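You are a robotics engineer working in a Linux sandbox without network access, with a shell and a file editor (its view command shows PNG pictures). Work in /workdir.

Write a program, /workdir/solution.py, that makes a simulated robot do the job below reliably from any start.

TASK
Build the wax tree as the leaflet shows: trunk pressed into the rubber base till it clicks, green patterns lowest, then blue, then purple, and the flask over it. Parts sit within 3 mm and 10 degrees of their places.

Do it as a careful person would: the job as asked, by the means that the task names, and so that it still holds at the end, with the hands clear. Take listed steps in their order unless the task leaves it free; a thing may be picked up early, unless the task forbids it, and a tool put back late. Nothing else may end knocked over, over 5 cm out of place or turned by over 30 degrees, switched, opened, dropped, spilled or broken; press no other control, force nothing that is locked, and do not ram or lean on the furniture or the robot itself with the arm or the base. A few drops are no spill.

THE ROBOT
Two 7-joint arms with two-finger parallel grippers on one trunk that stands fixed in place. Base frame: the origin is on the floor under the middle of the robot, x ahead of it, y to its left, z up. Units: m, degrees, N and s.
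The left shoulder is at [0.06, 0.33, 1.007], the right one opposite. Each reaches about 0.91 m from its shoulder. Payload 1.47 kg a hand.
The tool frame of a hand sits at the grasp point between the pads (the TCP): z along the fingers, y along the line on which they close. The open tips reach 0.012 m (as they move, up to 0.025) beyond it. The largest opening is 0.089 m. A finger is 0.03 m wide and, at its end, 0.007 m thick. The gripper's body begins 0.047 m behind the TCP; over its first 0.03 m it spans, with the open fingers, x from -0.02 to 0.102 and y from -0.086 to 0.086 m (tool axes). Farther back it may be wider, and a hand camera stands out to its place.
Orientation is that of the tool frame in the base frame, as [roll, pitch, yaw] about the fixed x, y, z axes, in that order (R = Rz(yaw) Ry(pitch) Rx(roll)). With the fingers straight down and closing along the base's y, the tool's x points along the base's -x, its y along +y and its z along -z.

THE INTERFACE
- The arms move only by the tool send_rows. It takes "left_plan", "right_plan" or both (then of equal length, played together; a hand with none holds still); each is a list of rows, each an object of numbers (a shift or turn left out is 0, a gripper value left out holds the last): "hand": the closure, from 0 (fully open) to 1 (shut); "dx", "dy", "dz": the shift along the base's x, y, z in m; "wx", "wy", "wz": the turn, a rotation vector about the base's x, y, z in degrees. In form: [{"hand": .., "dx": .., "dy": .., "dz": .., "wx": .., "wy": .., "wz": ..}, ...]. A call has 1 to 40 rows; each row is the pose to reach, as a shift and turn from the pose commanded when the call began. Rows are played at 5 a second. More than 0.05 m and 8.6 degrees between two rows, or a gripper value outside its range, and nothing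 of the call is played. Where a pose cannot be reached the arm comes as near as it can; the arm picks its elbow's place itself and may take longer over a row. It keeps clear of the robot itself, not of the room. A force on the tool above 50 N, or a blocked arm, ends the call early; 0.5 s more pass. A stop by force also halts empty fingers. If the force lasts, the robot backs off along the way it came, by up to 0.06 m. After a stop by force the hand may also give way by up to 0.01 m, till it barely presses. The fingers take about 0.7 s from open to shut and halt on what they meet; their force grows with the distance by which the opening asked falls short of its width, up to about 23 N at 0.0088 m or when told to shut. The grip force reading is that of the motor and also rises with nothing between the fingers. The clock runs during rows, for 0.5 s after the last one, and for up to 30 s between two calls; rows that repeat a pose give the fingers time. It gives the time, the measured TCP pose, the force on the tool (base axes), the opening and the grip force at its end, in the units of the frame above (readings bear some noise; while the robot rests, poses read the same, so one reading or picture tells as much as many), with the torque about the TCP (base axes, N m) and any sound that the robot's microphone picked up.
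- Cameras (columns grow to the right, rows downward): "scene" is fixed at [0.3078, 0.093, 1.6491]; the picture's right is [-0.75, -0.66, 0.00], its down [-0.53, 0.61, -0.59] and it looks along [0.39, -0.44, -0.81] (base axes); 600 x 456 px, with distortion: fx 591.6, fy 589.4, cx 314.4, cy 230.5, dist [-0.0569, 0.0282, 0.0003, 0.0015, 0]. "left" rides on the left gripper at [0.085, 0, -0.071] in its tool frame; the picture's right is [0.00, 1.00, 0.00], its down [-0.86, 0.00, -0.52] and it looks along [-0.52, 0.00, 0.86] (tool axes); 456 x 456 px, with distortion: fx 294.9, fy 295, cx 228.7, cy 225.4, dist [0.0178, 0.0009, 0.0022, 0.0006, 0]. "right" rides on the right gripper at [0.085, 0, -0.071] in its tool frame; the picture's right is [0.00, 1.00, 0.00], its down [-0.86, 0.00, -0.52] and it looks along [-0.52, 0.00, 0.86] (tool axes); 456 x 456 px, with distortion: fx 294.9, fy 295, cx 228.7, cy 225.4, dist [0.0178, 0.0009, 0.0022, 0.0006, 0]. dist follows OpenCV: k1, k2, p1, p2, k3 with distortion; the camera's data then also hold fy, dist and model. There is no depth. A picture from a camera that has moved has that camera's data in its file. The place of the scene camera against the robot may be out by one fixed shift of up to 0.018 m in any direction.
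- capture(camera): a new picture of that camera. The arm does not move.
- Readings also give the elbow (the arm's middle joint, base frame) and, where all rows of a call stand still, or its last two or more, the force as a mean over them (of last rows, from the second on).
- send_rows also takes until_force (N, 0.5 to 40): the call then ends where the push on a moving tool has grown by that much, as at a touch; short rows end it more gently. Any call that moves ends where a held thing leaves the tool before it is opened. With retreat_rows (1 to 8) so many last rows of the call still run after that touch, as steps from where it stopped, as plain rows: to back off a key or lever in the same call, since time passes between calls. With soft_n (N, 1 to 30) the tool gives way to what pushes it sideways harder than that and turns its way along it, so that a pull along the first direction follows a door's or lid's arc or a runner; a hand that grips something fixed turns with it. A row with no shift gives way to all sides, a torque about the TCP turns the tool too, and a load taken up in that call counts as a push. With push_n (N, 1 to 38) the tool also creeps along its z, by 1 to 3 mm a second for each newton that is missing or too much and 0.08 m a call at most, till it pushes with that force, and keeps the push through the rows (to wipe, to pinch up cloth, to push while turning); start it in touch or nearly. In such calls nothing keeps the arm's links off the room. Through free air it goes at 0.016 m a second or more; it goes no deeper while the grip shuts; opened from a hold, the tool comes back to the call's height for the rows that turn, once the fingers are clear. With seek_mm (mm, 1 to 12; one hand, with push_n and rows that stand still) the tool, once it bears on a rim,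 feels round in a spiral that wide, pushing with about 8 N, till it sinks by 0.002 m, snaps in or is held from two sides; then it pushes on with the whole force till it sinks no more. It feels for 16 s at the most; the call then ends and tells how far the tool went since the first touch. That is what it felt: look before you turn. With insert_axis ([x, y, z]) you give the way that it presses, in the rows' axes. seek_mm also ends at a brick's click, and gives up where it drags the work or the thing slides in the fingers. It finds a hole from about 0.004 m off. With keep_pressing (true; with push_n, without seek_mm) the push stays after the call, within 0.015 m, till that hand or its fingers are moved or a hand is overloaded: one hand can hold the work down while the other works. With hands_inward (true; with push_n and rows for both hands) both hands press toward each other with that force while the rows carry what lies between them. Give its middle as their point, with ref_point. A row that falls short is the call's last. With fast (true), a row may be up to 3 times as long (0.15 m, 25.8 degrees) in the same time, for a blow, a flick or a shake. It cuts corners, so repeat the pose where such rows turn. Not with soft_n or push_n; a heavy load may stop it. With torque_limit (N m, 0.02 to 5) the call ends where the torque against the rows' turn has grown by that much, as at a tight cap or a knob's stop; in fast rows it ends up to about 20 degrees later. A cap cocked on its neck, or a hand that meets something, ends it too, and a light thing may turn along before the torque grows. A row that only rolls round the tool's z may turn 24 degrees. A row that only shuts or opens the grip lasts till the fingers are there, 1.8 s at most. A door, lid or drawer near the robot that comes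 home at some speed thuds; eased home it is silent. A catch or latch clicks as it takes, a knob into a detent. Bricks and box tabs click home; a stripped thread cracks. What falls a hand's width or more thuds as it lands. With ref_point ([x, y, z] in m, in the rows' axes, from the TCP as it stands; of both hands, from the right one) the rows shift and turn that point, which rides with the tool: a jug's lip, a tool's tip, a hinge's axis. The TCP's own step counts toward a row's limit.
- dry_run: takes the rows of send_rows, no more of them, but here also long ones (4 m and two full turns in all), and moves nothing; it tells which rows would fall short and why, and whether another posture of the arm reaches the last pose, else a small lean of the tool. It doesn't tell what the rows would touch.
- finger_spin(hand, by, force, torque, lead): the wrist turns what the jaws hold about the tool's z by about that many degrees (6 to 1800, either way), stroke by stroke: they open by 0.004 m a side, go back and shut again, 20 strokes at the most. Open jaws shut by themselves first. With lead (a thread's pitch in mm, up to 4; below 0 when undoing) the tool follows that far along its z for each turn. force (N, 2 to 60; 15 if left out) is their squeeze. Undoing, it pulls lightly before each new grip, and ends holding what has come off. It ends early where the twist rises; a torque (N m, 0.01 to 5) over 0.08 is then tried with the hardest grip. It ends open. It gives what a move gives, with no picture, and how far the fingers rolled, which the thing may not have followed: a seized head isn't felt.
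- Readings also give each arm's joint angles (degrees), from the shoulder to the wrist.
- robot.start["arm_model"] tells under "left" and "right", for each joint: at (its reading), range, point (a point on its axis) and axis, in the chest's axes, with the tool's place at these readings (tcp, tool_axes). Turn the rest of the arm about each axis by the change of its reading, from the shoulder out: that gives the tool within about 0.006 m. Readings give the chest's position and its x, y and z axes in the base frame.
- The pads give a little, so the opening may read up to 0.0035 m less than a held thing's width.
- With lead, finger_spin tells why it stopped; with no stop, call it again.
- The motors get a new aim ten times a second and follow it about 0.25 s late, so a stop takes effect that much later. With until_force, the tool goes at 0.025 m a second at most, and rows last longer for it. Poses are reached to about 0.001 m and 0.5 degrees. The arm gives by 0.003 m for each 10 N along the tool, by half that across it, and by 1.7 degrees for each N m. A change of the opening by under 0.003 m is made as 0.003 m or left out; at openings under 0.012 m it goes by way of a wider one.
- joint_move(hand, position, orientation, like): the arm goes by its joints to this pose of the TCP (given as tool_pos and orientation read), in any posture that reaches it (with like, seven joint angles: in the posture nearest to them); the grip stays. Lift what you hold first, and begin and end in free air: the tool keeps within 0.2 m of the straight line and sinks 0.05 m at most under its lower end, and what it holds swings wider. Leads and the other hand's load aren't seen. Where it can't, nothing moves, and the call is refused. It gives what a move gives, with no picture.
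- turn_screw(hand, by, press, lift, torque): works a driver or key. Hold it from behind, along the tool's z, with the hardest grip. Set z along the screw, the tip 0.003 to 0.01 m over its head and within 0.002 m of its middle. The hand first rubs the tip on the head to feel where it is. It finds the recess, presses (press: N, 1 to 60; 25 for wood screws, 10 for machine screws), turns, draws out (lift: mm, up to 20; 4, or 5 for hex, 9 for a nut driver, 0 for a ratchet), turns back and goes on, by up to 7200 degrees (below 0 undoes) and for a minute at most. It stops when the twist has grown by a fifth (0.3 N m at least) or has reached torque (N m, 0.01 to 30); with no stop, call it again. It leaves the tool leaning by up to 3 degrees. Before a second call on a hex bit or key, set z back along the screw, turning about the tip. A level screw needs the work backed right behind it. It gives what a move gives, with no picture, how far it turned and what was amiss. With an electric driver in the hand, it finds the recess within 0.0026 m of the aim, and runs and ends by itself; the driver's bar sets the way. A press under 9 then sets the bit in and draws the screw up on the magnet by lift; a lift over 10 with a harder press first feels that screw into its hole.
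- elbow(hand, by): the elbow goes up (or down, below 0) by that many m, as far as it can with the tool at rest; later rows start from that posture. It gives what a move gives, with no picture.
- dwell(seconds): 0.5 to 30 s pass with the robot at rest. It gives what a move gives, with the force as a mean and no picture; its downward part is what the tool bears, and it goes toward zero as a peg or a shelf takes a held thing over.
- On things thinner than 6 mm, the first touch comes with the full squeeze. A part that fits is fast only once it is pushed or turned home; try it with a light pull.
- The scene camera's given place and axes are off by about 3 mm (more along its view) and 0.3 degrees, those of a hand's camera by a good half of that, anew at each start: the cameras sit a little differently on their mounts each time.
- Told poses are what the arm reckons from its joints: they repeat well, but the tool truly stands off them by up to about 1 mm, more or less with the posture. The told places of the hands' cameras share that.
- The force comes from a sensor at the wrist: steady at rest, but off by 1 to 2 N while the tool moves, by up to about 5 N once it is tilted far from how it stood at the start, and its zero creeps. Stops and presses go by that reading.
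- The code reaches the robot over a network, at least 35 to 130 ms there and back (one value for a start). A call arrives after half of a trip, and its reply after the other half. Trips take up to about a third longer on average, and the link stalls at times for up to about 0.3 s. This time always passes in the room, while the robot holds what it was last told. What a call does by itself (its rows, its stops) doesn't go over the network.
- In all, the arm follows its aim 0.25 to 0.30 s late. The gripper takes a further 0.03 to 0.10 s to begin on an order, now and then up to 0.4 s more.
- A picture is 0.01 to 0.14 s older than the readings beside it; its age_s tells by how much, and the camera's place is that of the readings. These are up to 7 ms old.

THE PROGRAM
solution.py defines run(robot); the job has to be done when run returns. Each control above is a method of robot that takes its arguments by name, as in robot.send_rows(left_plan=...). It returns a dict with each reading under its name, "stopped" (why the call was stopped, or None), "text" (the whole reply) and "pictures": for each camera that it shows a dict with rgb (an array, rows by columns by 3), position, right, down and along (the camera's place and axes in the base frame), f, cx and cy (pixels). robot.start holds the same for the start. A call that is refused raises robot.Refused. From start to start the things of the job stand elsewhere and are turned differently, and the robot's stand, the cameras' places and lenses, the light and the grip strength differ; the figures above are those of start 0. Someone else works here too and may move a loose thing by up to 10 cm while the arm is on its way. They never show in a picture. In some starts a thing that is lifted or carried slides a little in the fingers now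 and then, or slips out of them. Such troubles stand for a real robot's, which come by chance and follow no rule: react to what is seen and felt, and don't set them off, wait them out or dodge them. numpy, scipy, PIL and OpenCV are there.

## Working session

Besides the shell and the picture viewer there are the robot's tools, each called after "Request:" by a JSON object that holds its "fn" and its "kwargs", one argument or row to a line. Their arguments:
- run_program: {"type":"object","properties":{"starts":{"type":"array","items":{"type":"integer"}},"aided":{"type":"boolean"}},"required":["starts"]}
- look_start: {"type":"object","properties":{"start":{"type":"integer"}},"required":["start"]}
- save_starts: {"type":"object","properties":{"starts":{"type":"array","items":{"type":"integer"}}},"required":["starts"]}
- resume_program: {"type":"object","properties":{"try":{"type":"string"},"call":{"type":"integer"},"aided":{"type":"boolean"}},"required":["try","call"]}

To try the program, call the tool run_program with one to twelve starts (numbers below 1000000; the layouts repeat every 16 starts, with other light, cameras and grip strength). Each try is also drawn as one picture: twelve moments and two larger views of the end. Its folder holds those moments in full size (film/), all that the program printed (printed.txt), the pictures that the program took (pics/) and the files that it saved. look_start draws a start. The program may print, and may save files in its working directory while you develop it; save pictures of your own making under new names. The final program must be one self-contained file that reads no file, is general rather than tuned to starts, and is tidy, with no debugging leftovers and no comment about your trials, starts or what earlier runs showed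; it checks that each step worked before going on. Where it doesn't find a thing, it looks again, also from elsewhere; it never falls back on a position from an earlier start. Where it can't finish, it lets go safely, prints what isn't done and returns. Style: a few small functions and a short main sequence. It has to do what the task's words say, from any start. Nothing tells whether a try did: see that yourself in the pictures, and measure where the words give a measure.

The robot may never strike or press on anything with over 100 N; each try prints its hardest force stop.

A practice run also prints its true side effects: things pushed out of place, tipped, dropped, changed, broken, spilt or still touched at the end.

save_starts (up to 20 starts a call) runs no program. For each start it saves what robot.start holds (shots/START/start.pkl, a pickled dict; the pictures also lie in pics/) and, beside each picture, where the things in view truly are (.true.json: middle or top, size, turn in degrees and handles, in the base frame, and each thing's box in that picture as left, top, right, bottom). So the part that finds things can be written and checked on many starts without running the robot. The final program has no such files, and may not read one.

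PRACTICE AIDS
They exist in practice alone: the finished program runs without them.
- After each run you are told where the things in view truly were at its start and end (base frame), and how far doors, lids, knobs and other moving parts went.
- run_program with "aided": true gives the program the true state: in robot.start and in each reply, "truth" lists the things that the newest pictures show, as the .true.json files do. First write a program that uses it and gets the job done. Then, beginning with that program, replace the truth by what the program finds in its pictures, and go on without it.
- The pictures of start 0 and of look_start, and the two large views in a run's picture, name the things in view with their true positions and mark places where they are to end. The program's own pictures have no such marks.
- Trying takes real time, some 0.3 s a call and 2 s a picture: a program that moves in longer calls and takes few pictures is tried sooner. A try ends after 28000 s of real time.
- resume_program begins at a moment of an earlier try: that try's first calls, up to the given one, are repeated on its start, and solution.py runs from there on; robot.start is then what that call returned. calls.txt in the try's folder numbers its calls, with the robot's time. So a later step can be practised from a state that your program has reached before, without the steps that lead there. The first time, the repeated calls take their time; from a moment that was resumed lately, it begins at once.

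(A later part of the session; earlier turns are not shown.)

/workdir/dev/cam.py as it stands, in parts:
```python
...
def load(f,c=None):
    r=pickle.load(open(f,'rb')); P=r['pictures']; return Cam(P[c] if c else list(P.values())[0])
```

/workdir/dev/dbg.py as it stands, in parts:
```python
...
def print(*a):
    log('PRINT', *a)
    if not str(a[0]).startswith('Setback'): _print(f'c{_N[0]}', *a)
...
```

```bash
cd /workdir/dev; tail -c +29001 p2.py; cat mk.sh; cat rig.py; cat dbg.py
```

```text
m[:3, 2])


def rim_grip(pose):
    return pose @ tool_at((0, 0.049, FLASK_HEIGHT - 0.017), 0, 40) @ shift(z=-0.014)


def set_flask(arm, tree, wary):
    if tree.pose is None:
        tree.find(arm)
    tree.slack = [3, 3, 0, 0, 0, 0]
    flask = Part("flask", FLASK_RIM, 0, Mark("steel", FLASK_HEIGHT, 45, 54, -0.6, 0.95), [5, 5, 2, 0, 0, 0],
                 solids_of(BASE, tree.pose))
    flask.find(arm)
    flask.pose = shift(*place(flask.pose)) @ turn(z=bearing(place(flask.pose) - SHOULDER) - 10)
    take(arm, flask, rim_grip, 0.04, UP * 0.06, 0.4)
    flask.model = FLASK
    # The inner finger comes down between two patterns of the top tier.
    yaw = bearing(tree.pose[:, 0])
    seat = turn(z=wrap(yaw, 90, -35) - yaw) @ shift(*FLASK_SAG, BASE_FLOOR - PEG_FLOOR)
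    insert(arm, flask, SKIRT, tree, seat)
    let_go(arm)
    pose, score = fit([arm.peer(place(tree.pose), 0.22)], FLASK_RIM, tree.pose @ seat, [5, 5, 5, 0, 0, 0])
    if score < 0.7 or norm(place(pose) - place(tree.pose @ seat)) > 0.005:
        raise Setback("the flask doesn't sit in the base")
    return True


def persist(step, arm, tree):
    """Repeats a step till its goal is reached; after a setback, what the hand holds goes back where it came from."""
    setbacks = 0
    for _ in range(50):
        try:
            if step(arm, tree, setbacks > 0):
                return True
        except (Setback, arm.robot.Refused) as setback:
            print(f"Setback: {setback}")
            with suppress(Setback):
                if arm.taken_at is not None and arm.opening > SHUT:
                    set_down(arm, arm.taken_at)
            with suppress(Setback):
                arm.taken_at = None
                arm.rise()
            setbacks += 1
            if setbacks == 20:
                break
    return False


def run(robot):
    aside = np.subtract((0.36, 0.36, 1.1), robot.start["left_tool_pos"])
    robot.send_rows(left_plan=rows_for(aside, np.zeros(3), 0.04))
    arm, emptied = Arm(robot), []
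    tree = Part("base", BASE, PEG_FLOOR, Mark("black", 0.008, 53, 63, -0.4, 0.85), [4, 4, 2, 0.4, 0.4, 6])
    steps = [("calibrating the camera", calibrate), ("pressing in the trunk", set_trunk),
             *[(f"setting the {colour} patterns", partial(add_pattern, tier, emptied))
               for tier, colour in enumerate(TIERS)],
             ("putting the flask over the tree", set_flask)]
    for done, (_, step) in enumerate(steps):
        if not persist(step, arm, tree):
            print("Not done:", ", ".join(name for name, _ in steps[done:]))
            return
    print("The wax tree is built.")
#!/bin/sh
# mk.sh [final|extra.py]
cd /workdir/dev
if [ "$1" = final ]; then cat p1.py p2.py > ../solution.py; else cat p1.py p2.py $1 dbg.py > ../solution.py; fi
python -c "import ast;ast.parse(open('/workdir/solution.py').read())"


# ================= test rig: lets parts fall on the way (development builds only)
RIG = dict(p=1.0, trunk=0, flask=0, stop=1, seed=4, greens=3)
_S = dict(armed=True, placed=0, rng=None, dropped=set())
_insert = insert
class _Stop(Exception): pass
def _rig_insert(arm, part, joint, host, seat=np.eye(4)):
    if _S['rng'] is None: _S['rng'] = np.random.default_rng([RIG['seed'], int(abs(arm.robot.start['pictures']['right']['f'] * 1e4)), int(abs(arm.robot.start['right_tool_pos'][1] * 1e5))])
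    rng = _S['rng']; kind = part.name.split()[-1]
    go = _S['armed'] and ('green' not in part.name or _S['placed'] == 3) and rng.random() < RIG['p'] if joint is SOCKET else kind in RIG and kind not in _S['dropped'] and RIG[kind]
    if go:
        _S['dropped'].add(kind); _S['n'] = _S.get('n', 0) + (joint is SOCKET); _S['armed'] = joint is not SOCKET or _S['n'] < RIG['greens'] and 'green' in part.name; _S['goes'] = 0
        h = 0.14 + norm(place(part.in_hand)); arm.rise(h)
        goal = at_height(host.pose @ seat @ shift(z=joint.standoff) @ inv(part.in_hand), h)
        spin = turn_of(goal @ inv(arm.aim)) * (abs(bearing(goal[:, 0]) - bearing(arm.aim[:, 0])) < 150)
        rows = rows_for(place(goal) - place(arm.aim), spin, 0.04); rows += rows[-1:] * 3
        i = int(rng.integers(0, min(7, len(rows) - 4))); rows = rows[:i + 4]; rows[i] = dict(rows[i], hand=1 - (arm.opening + .012) / WIDE)
        arm.note(arm.robot.send_rows(right_plan=rows)); arm.aim = arm.tool; arm.grip(0)
        log('DROP', part.name, (place(arm.tool) * 1000).round())
        raise Setback('rig drop')
    _insert(arm, part, joint, host, seat)
    if joint is SOCKET: _S['armed'] = True; _S['placed'] += 1
insert = _rig_insert
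_add = add_pattern; _ORIG = {}
_sight = Part.sightings
def _sightings(s, arm):
    first = s.mark.tone in TIERS and s.mark.tone not in _ORIG
    for view, spot in _sight(s, arm):
        if first: _ORIG[s.mark.tone] = [p for p in view.spots(s.mark.tone, .03, 2, 17) if stretch(p) < .79][:4]; first = False
        if _S['armed'] or s.mark.tone == 'green' or all(norm(spot - p) > .012 for p in _ORIG.get(s.mark.tone, [])): yield view, spot
Part.sightings = _sightings
_tp = take_pattern
def take_pattern(arm, tree, p):
    _tp(arm, tree, p); _ORIG[p.mark.tone] = [q for q in _ORIG[p.mark.tone] if norm((q - place(p.pose))[:2]) > .012]
if not RIG['flask']: set_flask = lambda *a: True
def add_pattern(*a):
    _S['goes'] = _S.get('goes', 0) + 1
    if _S['placed'] >= (RIG['stop'] if a[0] else 4) or _S['goes'] > 7: log('PRINT tier end', _S['placed']); _S['placed'] = _S['goes'] = 0; _S['armed'] = True; return True
    return _add(*a)


# ================= debug tail (development builds only)
import pickle, time, traceback, sys
np.set_printoptions(precision=2, suppress=True, linewidth=200)
_LOG = []; _V = []; _N = [0]
def six(T): return np.r_[place(T) * 1000, turn_of(T)]
def log(*a): _LOG.append(f'c{_N[0]} ' + ' '.join(' '.join(str(x).split()) for x in a))
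class _R:
    def __init__(s, r): s.r = r; s.start = r.start; s.Refused = r.Refused; s.last = None
    def __getattr__(s, n):
        def f(**k):
            _N[0] += 1; r = s.last = getattr(s.r, n)(**k); st = r.get('stopped') or ''
            if (st and 'as was asked' not in st) or r.get('heard'): log('  !', n, st[:120], r.get('heard'))
            return r
        return f
_look = Arm.look
def look(s, **k):
    v = _look(s, **k); r = s.robot.last; v.id = len(_V)
    _V.append(dict(picture=r['pictures']['right'], tool=s.tool, aim=s.aim, mount=s.mount, opening=s.opening, truth=r.get('truth'), fits=[], call=_N[0]))
    _V[-1]['picture'] = dict(_V[-1]['picture'], rgb=cv2.imencode('.png', _V[-1]['picture']['rgb'])[1])
    return v
Arm.look = look
_move = Arm.move
def move(s, goal, *a, **k):
    fr = sys._getframe(1); h = None
    try: h = _move(s, goal, *a, **k)
    finally:
        log('  mv', fr.f_code.co_name, (place(goal) * 1000).round(1), 'yaw', round(bearing(goal[:, 0])), 'lean', round(np.degrees(np.arcsin(goal[2, 0]))), k.get('until_force', ''), 'HALT' if h else '', 'off', ((place(s.tool) - place(goal)) * 1000).round(1), 'f', s.force, 'w', s.opening, s.squeeze, np.round(s.robot.last['right_joint angles']).astype(int))
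    if fr.f_code.co_name == 'push' and fr.f_back.f_code.co_name == 'insert':
        L = fr.f_back.f_locals; log('PUSH', L['part'].name.split()[0], L['host'].name, 'nudge', (L['nudge'] * 1000).round(1), 'felt', six(inv(L['host'].pose @ L['seat']) @ s.tool @ L['part'].in_hand)[:3].round(1), 'farther 0')
    if fr.f_code.co_name == 'feel_tip' and (h or a[0] < .002):
        L = fr.f_locals; log('FEEL %s%.1f' % ('A' * int(L['touch'][2, 3] > .858), place(inv(L['tool']) @ s.tool) @ L['sight'] * 1000), h)
    return h
Arm.move = move
_fit = fit
def fit(views, model, guess, slack, *a, **k):
    pose, q = _fit(views, model, guess, slack, *a, **k)
    if not _Q: _note(views, model, guess, pose, q)
    return pose, q
_Q = []
def _note(views, model, guess, pose, q):
    for view in views: _V[view.id]['fits'].append(([tuple(m) for m in model], guess, pose, q))
    log('fit', sys._getframe(2).f_code.co_name, 'v' + ','.join(str(v.id) for v in views), '+'.join(m.tone for m in model), 'q %.2f' % q, 'at', (place(pose) * 1000).round(1), 'yaw %.1f head %.0f tilt %.1f ax %.2f' % (bearing(pose[:, 0]), bearing(pose[:, 2]), tilt(pose), abs(pose[2, 1])), 'd', six(inv(guess) @ pose).round(1))
_best = best_fit
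def best_fit(views, model, guesses, slack, **k):
    _Q.append(1); guesses = list(guesses); pose, q = _best(views, model, guesses, slack, **k); _Q.pop()
    _note(views, model, guesses[0], pose, q)
    return pose, q
_choose = Arm.choose
def choose(s, choices, hand_for, o, obstacles):
    b = _choose(s, choices, hand_for, o, obstacles); t = hand_for(b)[0]
    log('CHOOSE', sys._getframe(1).f_code.co_name, 'yaw %.0f lean %.0f open %.0f reach %.0f room %.1f misses %d' % (bearing(t[:, 0]), np.degrees(np.arcsin(t[2, 0])), o * 1000, spare_reach(shift(z=.03) @ t) * 1000, spare_room(t, o, obstacles) * 1000, len(s.misses)))
    return b
Arm.choose = choose
_print = print
def print(*a):
    log('PRINT', *a)
    if not str(a[0]).startswith('Setback'): _print(f'c{_N[0]}', *a)
_run = run
def run(robot):
    t0 = time.time()
    try: _run(_R(robot))
    except Exception as e: log('EXC', traceback.format_exc()); print('EXC', repr(e))
    print('pics', len(_V), 'setbacks', sum('Setback' in l for l in _LOG), 'real s', round(time.time() - t0))
    open('log.txt', 'w').write('\n'.join(_LOG) + '\n')
    for i in range(0, len(_V), 10): pickle.dump(_V[i:i + 10], open(f'views{i // 10:02d}.pkl', 'wb'))
```

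```bash
cd /workdir/dev; ./lg 024_start40 485 525 190 | cut -c1-190
```

```text
c485 fit find v86 purple q 0.93 at [ 727.5 -195.3 746. ] yaw 69.7 head 0 tilt 0.0 ax 0.00 d [-0.5 0.7 0. 0. 0. 69.7]
c485 CHOOSE take_pattern yaw 70 lean -10 open 60 reach 10 room 118.3 misses 0
c486 mv fly [ 727.7 -194.7 925. ] yaw 70 lean -10   off [-2.5 -0.4 -0.8] f [-0.4 0. -0.1] w 0.0888 0.2
c488 mv lower [ 727.7 -194.7 821.2] yaw 70 lean -10 6  off [2.4 0.3 0.2] f [0.1 0. 0. ] w 0.0248 0.0
c489 fit track v87 purple q 0.97 at [ 725.3 -197.3 746. ] yaw 68.2 head 58 tilt 1.6 ax 0.01 d [-2.6 1.3 0. 0.3 1.6 -1.4]
c490 mv take [ 725.9 -196.1 815.2] yaw 68 lean -10   off [-0.3 -0.3 0.4] f [ 0.1 -0.4 0.4] w 0.0248 0.0
c491 mv take [ 725.9 -196.1 791.2] yaw 68 lean -10 4  off [-0.3 -0.2 0.1] f [ 0.4 -0.2 0.1] w 0.0248 0.1
c493 mv take [ 725.9 -196.1 821.2] yaw 68 lean -10   off [ 0.3 -0.1 0.1] f [ 0.5 -0.2 -0.3] w 0.0096 28.0
c494 mv rise [ 725.9 -196.1 925.3] yaw 68 lean -10   off [-2.7 -0.5 -0.4] f [ 0.6 -0.1 0.1] w 0.0096 28.4
c495 mv fly [ 650.2 -400.2 925.3] yaw -7 lean 35   off [ 71.6 188.8 1.1] f [ 0.3 0.3 -0.2] w 0.0096 27.7
c496 fit track v88 red+black+blue+blue+blue+blue q 0.75 at [ 710.4 -409.7 752. ] yaw -141.3 head -52 tilt 0.6 ax 0.01 d [ 1. 0.8 0. -0.6 -0. 1.2]
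c497 mv lower [ 650.9 -404.1 886.8] yaw -7 lean 35 6  off [ 71.4 192.3 38.9] f [ 0.5 0.2 -0.1] w 0.0096 27.7
c498 mv fly [ 725.9 -196.1 925.3] yaw 68 lean -10   off [-1. -0.5 -0.5] f [0.4 0.1 0.2] w 0.0096 28.0
c499 mv lower [ 725.9 -196.1 821.3] yaw 68 lean -10 6  off [-0.6 -0.1 -0.6] f [0.3 0. 0.2] w 0.0096 28.3
c500 fit aim v89 purple q 0.19 at [ 724.5 -198. 776.2] yaw -111.0 head -105 tilt 0.2 ax 0.00 d [ 1.5 -0.1 0.8 -0.1 0.1 0.9]
c500 fit track v89 black q 1.00 at [ 726.8 -194.8 746. ] yaw -111.8 head 0 tilt 0.0 ax 0.00 d [-2. 0.4 0. 0. 0. -0. ]
c501 mv insert [ 727. -194.4 816.3] yaw 68 lean -10   off [-0.4 -0.2 -0.1] f [0.4 0.1 0. ] w 0.0096 27.9
c502 mv insert [ 727. -194.4 805.3] yaw 68 lean -10 3.2  off [-0.9 -0. -0.3] f [ 0.2 -0.3 0.2] w 0.0096 27.7
c503 mv push [ 727. -194.4 786.3] yaw 68 lean -10 2.2 HALT off [-0.3 -0.4 15.2] f [0.4 0. 0.6] w 0.0096 27.9
c503 PUSH purple hole nudge [0. 0.] felt [ 0.4 -0. 10.2] farther 0
c504 mv push [ 727. -194.4 786.3] yaw 68 lean -10 3.08 HALT off [-0.3 -0.3 15.2] f [0.5 0. 0.7] w 0.0096 27.8
c504 PUSH purple hole nudge [0. 0.] felt [ 0.3 -0.1 10.2] farther 0
c505 mv push [ 727. -194.4 786.3] yaw 68 lean -10 4.4 HALT off [-0.4 -0.3 15.2] f [ 0.4 -0.2 0.8] w 0.0096 27.8
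c505 PUSH purple hole nudge [0. 0.] felt [ 0.4 -0.2 10.2] farther 0
c506 mv insert [ 727. -194.4 821.3] yaw 68 lean -10   off [-0.1 -0. -0.6] f [ 0.4 0. -0.3] w 0.0096 28.1
c507 fit aim v90 purple q 0.16 at [ 726.3 -196.2 776.1] yaw -110.8 head -161 tilt 0.2 ax 0.00 d [1.4 0.1 0.7 0.2 0.1 1.1]
c507 fit track v90 black q 1.00 at [ 726.7 -195.1 746. ] yaw -111.8 head 0 tilt 0.0 ax 0.00 d [ 0.3 -0. 0. 0. 0. -0. ]
c508 mv insert [ 726.8 -194.7 816.3] yaw 68 lean -10   off [-0.8 -0.3 -0.3] f [ 0.6 -0.1 0. ] w 0.0096 27.4
c509 mv insert [ 726.8 -194.7 805.3] yaw 68 lean -10 3.2  off [-0.5 -0.2 -0.4] f [-0.1 -0.2 0.2] w 0.0096 28.0
c510 mv push [ 726.8 -194.7 786.3] yaw 68 lean -10 2.2 HALT off [-0.4 -0.2 15. ] f [0.6 0. 0.7] w 0.0096 28.3
c510 PUSH purple hole nudge [0. 0.] felt [ 0.3 -0.2 10. ] farther 0
c511 mv push [ 726.8 -194.7 786.3] yaw 68 lean -10 3.08 HALT off [-0.3 -0.1 15. ] f [ 0.6 -0.4 0.7] w 0.0096 28.1
c511 PUSH purple hole nudge [0. 0.] felt [ 0.2 -0.2 10. ] farther 0
c512 mv push [ 726.8 -194.7 786.3] yaw 68 lean -10 4.4 HALT off [-0.3 -0.1 15. ] f [0.6 0. 0.7] w 0.0096 28.6
c512 PUSH purple hole nudge [0. 0.] felt [ 0.2 -0.2 10. ] farther 0
c513 mv insert [ 726.8 -194.7 821.3] yaw 68 lean -10   off [-0.5 -0.2 0.3] f [ 0.2 -0.2 0. ] w 0.0096 27.9
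c514 fit aim v91 purple q 0.26 at [ 726.4 -196.7 777.3] yaw -109.1 head 165 tilt 1.6 ax 0.03 d [1.3 0.7 1. 1.5 0.1 2.8]
c514 fit track v91 black q 1.00 at [ 726.8 -195.2 746. ] yaw -111.8 head 0 tilt 0.0 ax 0.00 d [ 0. 0.2 0. 0. 0. -0. ]
c515 mv insert [ 726.5 -196. 816.3] yaw 68 lean -10   off [-0.4 -0.5 -0.2] f [ 0.1 -0.1 0. ] w 0.0096 28.3
c516 mv insert [ 726.5 -196. 805.3] yaw 68 lean -10 3.2  off [-0.4 -0.1 -0.4] f [0.2 0. 0.1] w 0.0096 27.9
c517 mv push [ 726.5 -196. 786.3] yaw 68 lean -10 2.2 HALT off [-0.7 -0.1 5. ] f [0.6 0.1 0.4] w 0.0096 27.8
c517 PUSH purple hole nudge [1.3 0. ] felt [ 1.6 -0.5 0. ] farther 0
c518 mv insert [ 726.8 -195.9 791.5] yaw 68 lean -10   off [-1. -0.2 -0.2] f [ 0.3 -0.1 -0.2] w 0.0096 28.0
c520 mv let_go [ 726.8 -195.9 826.5] yaw 68 lean -10   off [-0.3 -0.4 -0.3] f [ 0.4 -0.1 -0.3] w 0.018 0.2
c520 PRINT Setback: the hand can't get down
c521 mv rise [ 726.8 -195.9 925. ] yaw 68 lean -10   off [-1.8 -1. -0.1] f [0.2 0. 0. ] w 0.018 0.1
c522 mv fly [ 680.4 -409.7 925. ] yaw 0 lean 25   off [-0.2 0.5 -0.2] f [0.5 0.1 0. ] w 0.018 0.1
c524 fit track v92 red+black+blue+blue+blue+blue q 0.66 at [ 710.9 -408.4 752. ] yaw -142.4 head 147 tilt 0.3 ax 0.01 d [-1.2 -0.7 0. 0.3 0.1 -1.1]
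c525 mv rise [ 680.4 -409.7 1000. ] yaw 0 lean 25   off [-0.5 -0.5 0. ] f [0.8 0.1 0.1] w 0.0888 0.0
```

```bash
cd /workdir/dev; ./lg 020_start38 500 551 210 | cut -c1-210
```

```text
c500 fit replant v89 black q 1.00 at [ 695.9 -173.7 746. ] yaw 0.0 head 0 tilt 0.0 ax 0.00 d [-0.1 0.3 0. 0. 0. 0. ]
c500 fit replant v89 black q 1.00 at [ 650.6 -167.2 746. ] yaw 0.0 head 0 tilt 0.0 ax 0.00 d [0.6 0.8 0. 0. 0. 0. ]
c500 fit replant v89 black q 1.00 at [ 741.1 -180.3 746. ] yaw 0.0 head 0 tilt 0.0 ax 0.00 d [-0.9 -0.3 0. 0. 0. 0. ]
c500 fit replant v89 black q 1.00 at [ 656.5 -125.9 746. ] yaw 0.0 head 0 tilt 0.0 ax 0.00 d [0.5 0.1 0. 0. 0. 0. ]
c500 fit replant v89 black q 1.00 at [707.6 -90.9 746. ] yaw 0.0 head 0 tilt 0.0 ax 0.00 d [-0.4 -0.9 0. 0. 0. 0. ]
c500 fit replant v89 black q 1.00 at [ 701.8 -132.3 746. ] yaw 0.0 head 0 tilt 0.0 ax 0.00 d [-0.2 -0.3 0. 0. 0. 0. ]
c500 fit replant v89 black q 1.00 at [ 690.1 -215.1 746. ] yaw 0.0 head 0 tilt 0.0 ax 0.00 d [0.1 0.9 0. 0. 0. 0. ]
c500 fit replant v89 black q 1.00 at [ 735.3 -221.6 746. ] yaw 0.0 head 0 tilt 0.0 ax 0.00 d [-0.7 0.4 0. 0. 0. 0. ]
c500 fit replant v89 black q 0.53 at [ 707.9 -314.3 746. ] yaw 0.0 head 0 tilt 0.0 ax 0.00 d [-0.1 -0.3 0. 0. 0. 0. ]
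c500 fit replant v89 black q 1.00 at [ 644.8 -208.8 746. ] yaw 0.0 head 0 tilt 0.0 ax 0.00 d [ 0.8 -0.8 0. 0. 0. 0. ]
c500 fit replant v89 black q 1.00 at [662.4 -84.2 746. ] yaw 0.0 head 0 tilt 0.0 ax 0.00 d [ 0.4 -0.2 0. 0. 0. 0. ]
c500 fit replant v89 black q 0.89 at [749.4 -99. 746. ] yaw 0.0 head 0 tilt 0.0 ax 0.00 d [-0.6 -3. 0. 0. 0. 0. ]
c500 fit replant v89 black q 0.48 at [ 658.6 -351.3 746. ] yaw 0.0 head 0 tilt 0.0 ax 0.00 d [0.6 0.7 0. 0. 0. 0. ]
c500 fit replant v89 black q 0.33 at [ 687.7 -352.4 746. ] yaw 0.0 head 0 tilt 0.0 ax 0.00 d [-0.3 -0.4 0. 0. 0. 0. ]
c500 fit replant v89 black q 0.67 at [ 621.5 -363.3 746. ] yaw 0.0 head 0 tilt 0.0 ax 0.00 d [-0.5 0.7 0. 0. 0. 0. ]
c500 fit replant v89 black q 0.00 at [ 754. -126. 746.] yaw 0.0 head 0 tilt 0.0 ax 0.00 d [0. 0. 0. 0. 0. 0.]
c501 mv rise [ 710.7 -179.4 1000. ] yaw 0 lean 25   off [ 0.1 -0. 0.4] f [0. 0.6 0.4] w 0.089 0.1
c503 CHOOSE stand_up yaw 80 lean 19 open 31 reach 31 room 9.1 misses 0 [180. 19.]
c504 mv fly [ 749.1 -126.5 925. ] yaw 80 lean 19   off [-0.3 0.4 0.5] f [-0.1 0.6 0.2] w 0.089 0.0
c506 mv lower [ 749.1 -126.5 838.3] yaw 80 lean 19 6  off [-0.1 -0.2 0.1] f [-0.2 0.7 0.4] w 0.0307 0.0
c507 fit track v86,87,88,91 purple q 0.76 at [ 746.7 -139.6 756.3] yaw 106.5 head 80 tilt 57.7 ax 0.21 d [-0.7 0.1 0.3 -0.1 0.2 15.5]
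c508 mv take [ 749. -126.5 828.9] yaw 80 lean 19   off [-0.4 0.3 -0. ] f [-0.4 0.7 0.5] w 0.0307 0.1
c509 mv take [ 749. -126.5 788.9] yaw 80 lean 19 4  off [-0.3 0.8 0.3] f [-0.2 0.9 0.2] w 0.0307 0.0
c511 mv take [ 749. -126.5 838.9] yaw 80 lean 19   off [0.1 0. 0.7] f [-0.3 0.7 0.1] w 0.0099 28.1
c511 CHOOSE stand_up yaw 16 lean 77 open 18 reach 211 room 9.0 misses 0 
c512 mv rise [ 749. -126.5 1000. ] yaw 80 lean 19   off [-0.3 0.1 0.2] f [-0.4 0.5 0.5] w 0.0099 27.7
c514 mv fly [ 682.1 -137.3 915.7] yaw 16 lean 77   off [-0.2 0.4 0.4] f [0.6 1. 0.3] w 0.0099 28.0
c515 mv lower [ 682.1 -137.3 805.3] yaw 16 lean 77 6  off [-0.2 -0.3 -0.1] f [0. 0.8 0.2] w 0.0099 28.2
c516 fit aim v92 purple q 0.40 at [ 701. -131.2 775.6] yaw 26.2 head -43 tilt 1.6 ax 0.03 d [ 0.2 1.5 -0.2 1.6 0.4 -3.9]
c516 fit track v92 black q 1.00 at [ 702. -130.8 746. ] yaw 30.0 head 0 tilt 0.0 ax 0.00 d [0.9 1.2 0. 0. 0. 0. ]
c517 mv insert [ 682.7 -137.9 800.3] yaw 27 lean 78   off [-0.5 -0.1 -0.3] f [-0.1 0.6 0.2] w 0.0099 27.9
c518 mv insert [ 682.7 -137.9 789.3] yaw 27 lean 78 3.2  off [-0.3 -0.2 -0.3] f [0. 0.6 0.5] w 0.0099 27.3
c519 mv push [ 682.7 -137.9 770.3] yaw 27 lean 78 2.2 HALT off [-0.1 -0.1 16.6] f [0.3 0.8 1. ] w 0.0099 28.1
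c519 PUSH purple hole nudge [0. 0.] felt [-0.1 -0. 11.7] farther 0 hand [ 0.2 1.5 -0.2 1.6 0.4 -3.9]
c520 mv push [ 682.7 -137.9 770.3] yaw 27 lean 78 3.08 HALT off [-0.1 -0.1 16.6] f [0.3 1. 1.4] w 0.0099 27.9
c520 PUSH purple hole nudge [0. 0.] felt [-0.1 -0. 11.7] farther 0 hand [ 0.2 1.5 -0.2 1.6 0.4 -3.9]
c521 mv push [ 682.7 -137.9 770.3] yaw 27 lean 78 4.4 HALT off [-0.3 -0.2 16.5] f [0. 0.6 1.5] w 0.0099 28.0
c521 PUSH purple hole nudge [0. 0.] felt [-0.1 -0. 11.7] farther 0 hand [ 0.2 1.5 -0.2 1.6 0.4 -3.9]
c522 mv insert [ 682.7 -137.9 805.3] yaw 27 lean 78   off [ 0.1 -0.3 -0.7] f [0.1 0.8 0. ] w 0.0099 28.0
c523 fit aim v93 purple q 0.47 at [ 702.1 -130.5 774.8] yaw 24.1 head -48 tilt 1.0 ax 0.02 d [ 0.3 0.5 -0.4 1.1 0.2 -5.8]
c523 fit track v93 black q 1.00 at [ 702.1 -131.1 746. ] yaw 30.0 head 0 tilt 0.0 ax 0.00 d [-0.1 -0.3 0. 0. 0. 0. ]
c524 mv insert [ 683.3 -140.3 800.6] yaw 38 lean 78   off [-0.4 0.5 -0.2] f [0.4 0.6 0.6] w 0.0099 27.7
c525 mv insert [ 683.3 -140.3 789.6] yaw 38 lean 78 3.2  off [ 0.2 -0.4 -0.5] f [0.3 0.6 0.3] w 0.0099 28.0
c526 mv push [ 683.3 -140.3 770.6] yaw 38 lean 78 2.2 HALT off [-0.2 0.2 16. ] f [0. 1. 1.] w 0.0099 27.1
c526 PUSH purple hole nudge [0. 0.] felt [-0.1 0.4 10.9] farther 0 hand [ 0.6 2. -0.6 2.7 0.6 -9.7]
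c527 mv push [ 683.3 -140.3 770.6] yaw 38 lean 78 3.08 HALT off [-0.2 0.2 16. ] f [0.5 0.6 1.3] w 0.0099 27.4
c527 PUSH purple hole nudge [0. 0.] felt [-0.1 0.4 10.9] farther 0 hand [ 0.6 2. -0.6 2.7 0.6 -9.7]
c528 mv push [ 683.3 -140.3 770.6] yaw 38 lean 78 4.4 HALT off [-0.4 0.2 15.9] f [0.1 0.7 1.3] w 0.0099 28.2
c528 PUSH purple hole nudge [0. 0.] felt [-0.1 0.5 10.9] farther 0 hand [ 0.6 2. -0.6 2.7 0.6 -9.7]
c529 mv insert [ 683.3 -140.3 805.6] yaw 38 lean 78   off [ 0.2 0. -0.2] f [0.3 0.7 0.5] w 0.0099 27.9
c530 fit aim v94 purple q 0.50 at [ 702.5 -130.7 775.4] yaw 28.5 head -50 tilt 0.3 ax 0.01 d [ 0.2 0.1 -0.4 0.2 0.2 -1.5]
c530 fit track v94 black q 1.00 at [ 702. -131.1 746. ] yaw 30.0 head 0 tilt 0.0 ax 0.00 d [-0. 0. 0. 0. 0. 0.]
c531 mv insert [ 684.3 -140.4 800.9] yaw 41 lean 78   off [-0.5 -0. 0.1] f [0.1 0.5 0.6] w 0.0099 27.8
c532 mv insert [ 684.3 -140.4 789.9] yaw 41 lean 78 3.2  off [-0.4 0.3 -0.2] f [0. 0.8 0.5] w 0.0099 28.6
c533 ! send_rows stopped in row 20 (right hand): the arm was blocked (hand on something outside); the commanded pose is now the measured None
c533 mv push [ 684.3 -140.4 770.9] yaw 41 lean 78 2.2 HALT off [-1.7 -1.4 29.2] f [0.2 0.7 0.3] w 0.0099 27.8
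c533 PUSH purple hole nudge [1.3 0. ] felt [-0.7 -0.6 24.3] farther 0 hand [ 0.8 2.1 -1. 2.9 0.9 -11.2]
c534 ! send_rows stopped in row 25 (right hand): the arm was blocked (hand on something outside); the commanded pose is now the measured None
c534 mv push [ 684.3 -140.4 770.9] yaw 41 lean 78 3.08 HALT off [-3.6 -3.7 30.2] f [0.4 0.8 0.4] w 0.0099 27.8
c534 PUSH purple hole nudge [1.3 0. ] felt [-3.3 -2. 25.4] farther 0 hand [ 0.8 2.1 -1. 2.9 0.9 -11.2]
c535 ! send_rows stopped in row 23 (right hand): the arm was blocked (hand on something outside); the commanded pose is now the measured None
c535 mv push [ 684.3 -140.4 770.9] yaw 41 lean 78 4.4 HALT off [-6.1 -4.9 31.7] f [0.5 0.8 0.7] w 0.0099 27.6
c535 PUSH purple hole nudge [1.3 0. ] felt [-5.9 -2.1 27.1] farther 0 hand [ 0.8 2.1 -1. 2.9 0.9 -11.2]
c536 mv insert [ 684.3 -140.4 805.9] yaw 41 lean 78   off [-6.1 -5.1 -0. ] f [0.2 0.7 0.7] w 0.0099 27.8
c537 fit aim v95 purple q 0.49 at [ 698.2 -136. 776. ] yaw 29.2 head 154 tilt 1.6 ax 0.02 d [ 0.2 0. -0.4 0.1 0.2 -0.3]
c537 fit track v95 black q 0.46 at [ 702.1 -131.1 746. ] yaw 30.0 head 0 tilt 0.0 ax 0.00 d [-0. -0. 0. 0. 0. 0.]
c538 mv insert [ 683. -140. 801.3] yaw 42 lean 78   off [-0.5 0.2 0.3] f [-0.1 0.5 0.8] w 0.0099 27.7
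c539 mv insert [ 683. -140. 790.3] yaw 42 lean 78 3.2  off [-0.5 0.2 0.1] f [0.1 0.4 0.6] w 0.0099 28.0
c540 ! send_rows stopped in row 12 (right hand): the arm was blocked (hand on something outside); the commanded pose is now the measured None
c540 mv push [ 683. -140. 771.3] yaw 42 lean 78 2.2 HALT off [-0.2 1.2 18.7] f [0.4 0.5 0.6] w 0.0099 28.3
c540 PUSH purple hole nudge [0.7 1.1] felt [ 1.1 2.4 13.8] farther 0 hand [ 1. 2.1 -1.4 3. 1.1 -11.5]
c541 ! send_rows stopped in row 14 (right hand): the arm was blocked (hand on something outside); the commanded pose is now the measured None
c541 mv push [ 683. -140. 771.3] yaw 42 lean 78 3.08 HALT off [ 1.3 -0.5 20.9] f [-0.1 0.7 0.6] w 0.0099 28.2
c541 PUSH purple hole nudge [0.7 1.1] felt [ 1.8 -0.3 16.1] farther 0 hand [ 1. 2.1 -1.4 3. 1.1 -11.5]
c542 ! send_rows stopped in row 9 (right hand): the arm was blocked (hand on something outside); the commanded pose is now the measured o None
c542 mv push [ 683. -140. 771.3] yaw 42 lean 78 4.4 HALT off [ 2.1 -1.7 22.2] f [0.1 0.7 0.6] w 0.0099 28.2
c542 PUSH purple hole nudge [0.7 1.1] felt [ 2. -2. 17.5] farther 0 hand [ 1. 2.1 -1.4 3. 1.1 -11.5]
c543 mv insert [ 683. -140. 806.3] yaw 42 lean 78   off [ 2.7 -1.6 -1.5] f [0. 0.6 0.3] w 0.0099 27.7
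c544 fit aim v96 purple q 0.49 at [ 705.4 -131.7 774.6] yaw 30.2 head 152 tilt 0.9 ax 0.01 d [ 0.1 -0. -0.2 0.1 0.3 0.5]
c544 fit track v96 black q 0.50 at [ 701.6 -130.9 746. ] yaw 30.0 head 0 tilt 0.0 ax 0.00 d [-0.3 0.4 0. 0. 0. 0. ]
c545 mv insert [ 681.1 -140.3 801.4] yaw 42 lean 78   off [ 0.1 -0.8 -0.6] f [-0.1 0.5 0.4] w 0.0099 28.0
c546 mv insert [ 681.1 -140.3 790.4] yaw 42 lean 78 3.2  off [ 0.2 -0.3 0.7] f [0.1 0.8 0.6] w 0.0099 27.9
c547 ! send_rows stopped in row 17 (right hand): the arm was blocked (hand on something outside); the commanded pose is now the measured None
c547 mv push [ 681.1 -140.3 771.4] yaw 42 lean 78 2.2 HALT off [ 1.6 -2.5 20.6] f [0.3 0.5 0.9] w 0.0099 27.5
c547 PUSH purple hole nudge [-0.6 1.1] felt [-0.4 -2.3 15.7] farther 0 hand [ 1.1 2.1 -1.7 3.1 1.3 -11. ]
c548 ! send_rows stopped in row 10 (right hand): the arm was blocked (hand on something outside); the commanded pose is now the measured None
c548 mv push [ 681.1 -140.3 771.4] yaw 42 lean 78 3.08 HALT off [ 2.6 -3.5 22.1] f [-0.1 0.7 0.8] w 0.0099 28.0
c548 PUSH purple hole nudge [-0.6 1.1] felt [ 0.1 -3.9 17.3] farther 0 hand [ 1.1 2.1 -1.7 3.1 1.3 -11. ]
c549 ! send_rows stopped in row 9 (right hand): the arm was blocked (hand on something outside); the commanded pose is now the measured o None
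c549 mv push [ 681.1 -140.3 771.4] yaw 42 lean 78 4.4 HALT off [ 3.4 -4.4 23.5] f [0.1 0.6 1. ] w 0.0099 28.1
c549 PUSH purple hole nudge [-0.6 1.1] felt [ 0.5 -5.4 18.8] farther 0 hand [ 1.1 2.1 -1.7 3.1 1.3 -11. ]
c550 mv insert [ 681.1 -140.3 806.4] yaw 42 lean 78   off [ 3.2 -4.4 -1.3] f [0. 0.5 0.5] w 0.0099 27.6
c551 fit aim v97 purple q 0.53 at [ 704.6 -135.2 774.7] yaw 29.6 head 140 tilt 1.5 ax 0.02 d [ 0.1 0. -0.3 0.1 0.2 -0.1]
c551 fit track v97 black q 0.41 at [ 703.7 -130.8 746. ] yaw 30.0 head 0 tilt 0.0 ax 0.00 d [ 1.9 -1. 0. 0. 0. 0. ]
c551 PRINT Setback: the hole is no longer where it was
```

```bash
cd /workdir; grep -E "^c(49[3-8]) .*mv" runs/024_start40/log.txt | cut -c1-220; echo; grep -c "arm was blocked" runs/0{1[4-9],2}*/log.txt 2>/dev/null | grep -v ":0"; echo; grep -E "^c(515|519|526|532|533|535|540|547) .*mv" runs/020_start38/log.txt | awk '{print $1, $(NF-7), $(NF-6),$(NF-5),$(NF-4),$(NF-3),$(NF-2),$(NF-1),$NF}'; python - <<'E'
import pickle,glob
s=pickle.load(open(glob.glob('/workdir/shots/*/start.pkl')[0],'rb'))
print([j['range'] for j in s['arm_model']['right']['joints']] if 'joints' in s['arm_model']['right'] else s['arm_model']['right'])
E
```

```text
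c493 mv take [ 725.9 -196.1 821.2] yaw 68 lean -10   off [ 0.3 -0.1 0.1] f [ 0.5 -0.2 -0.3] w 0.0096 28.0 [ 10 60 10 49 -16 78 -49]
c494 mv rise [ 725.9 -196.1 925.3] yaw 68 lean -10   off [-2.7 -0.5 -0.4] f [ 0.6 -0.1 0.1] w 0.0096 28.4 [ 13 67 8 19 -15 100 -53]
c495 mv fly [ 650.2 -400.2 925.3] yaw -7 lean 35   off [ 71.6 188.8 1.1] f [ 0.3 0.3 -0.2] w 0.0096 27.7 [ 14 79 11 -4 -18 108 -52]
c497 mv lower [ 650.9 -404.1 886.8] yaw -7 lean 35 6  off [ 71.4 192.3 38.9] f [ 0.5 0.2 -0.1] w 0.0096 27.7 [ 14 78 11 -3 -18 108 -51]
c498 mv fly [ 725.9 -196.1 925.3] yaw 68 lean -10   off [-1. -0.5 -0.5] f [0.4 0.1 0.2] w 0.0096 28.0 [ 12 67 11 20 -18 100 -53]

runs/020_start38/log.txt:60

c515 [ 64 82 -57 117 8 -66 60]
c519 [ 60 86 -56 113 9 -70 58]
c526 [ 56 87 -57 110 4 -76 57]
c532 [ 54 87 -57 109 3 -77 56]
c533 [ 55 86 -57 110 2 -78 56]
c535 [ 55 85 -56 112 3 -79 53]
c540 [ 53 85 -55 109 2 -78 54]
c547 [ 53 84 -54 109 2 -78 52]
{'at': [-69.2, -20.94, 44.83, 125.38, 15.54, 70.54, 148.32], 'range': [[-175.0, 175.0], [-116.0, 118.0], [-175.0, 175.0], [-3.0, 181.0], [-175.0, 175.0], [-95.0, 178.0], [-175.0, 175.0]], 'point': [[0.06, -0.33, 0.0], [0.06, -0.33, 0.0], [0.0228, -0.2321, 0.2736], [0.0698, -0.2514, 0.2869], [0.3768, -0.4161, 0.2429], [0.3768, -0.4161, 0.2429], [0.4414, -0.4559, 0.1459]], 'axis': [[0.0, 0.0, 1.0], [0.9348, 0.3551, 0.0], [-0.1269, 0.3342, 0.9339], [0.4291, 0.8674, -0.252], [0.8027, -0.4941, -0.334], [0.5244, 0.8515, 0.0005], [-0.0006, 0.0009, -1.0]], 'slides': [False, False, False, False, False, False, False], 'tcp': [0.4414, -0.4557, -0.0039], 'tool_axes': [[-1.0, -0.0009, 0.0006], [-0.0009, 1.0, 0.0009], [-0.0006, 0.0009, -1.0]]}
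```

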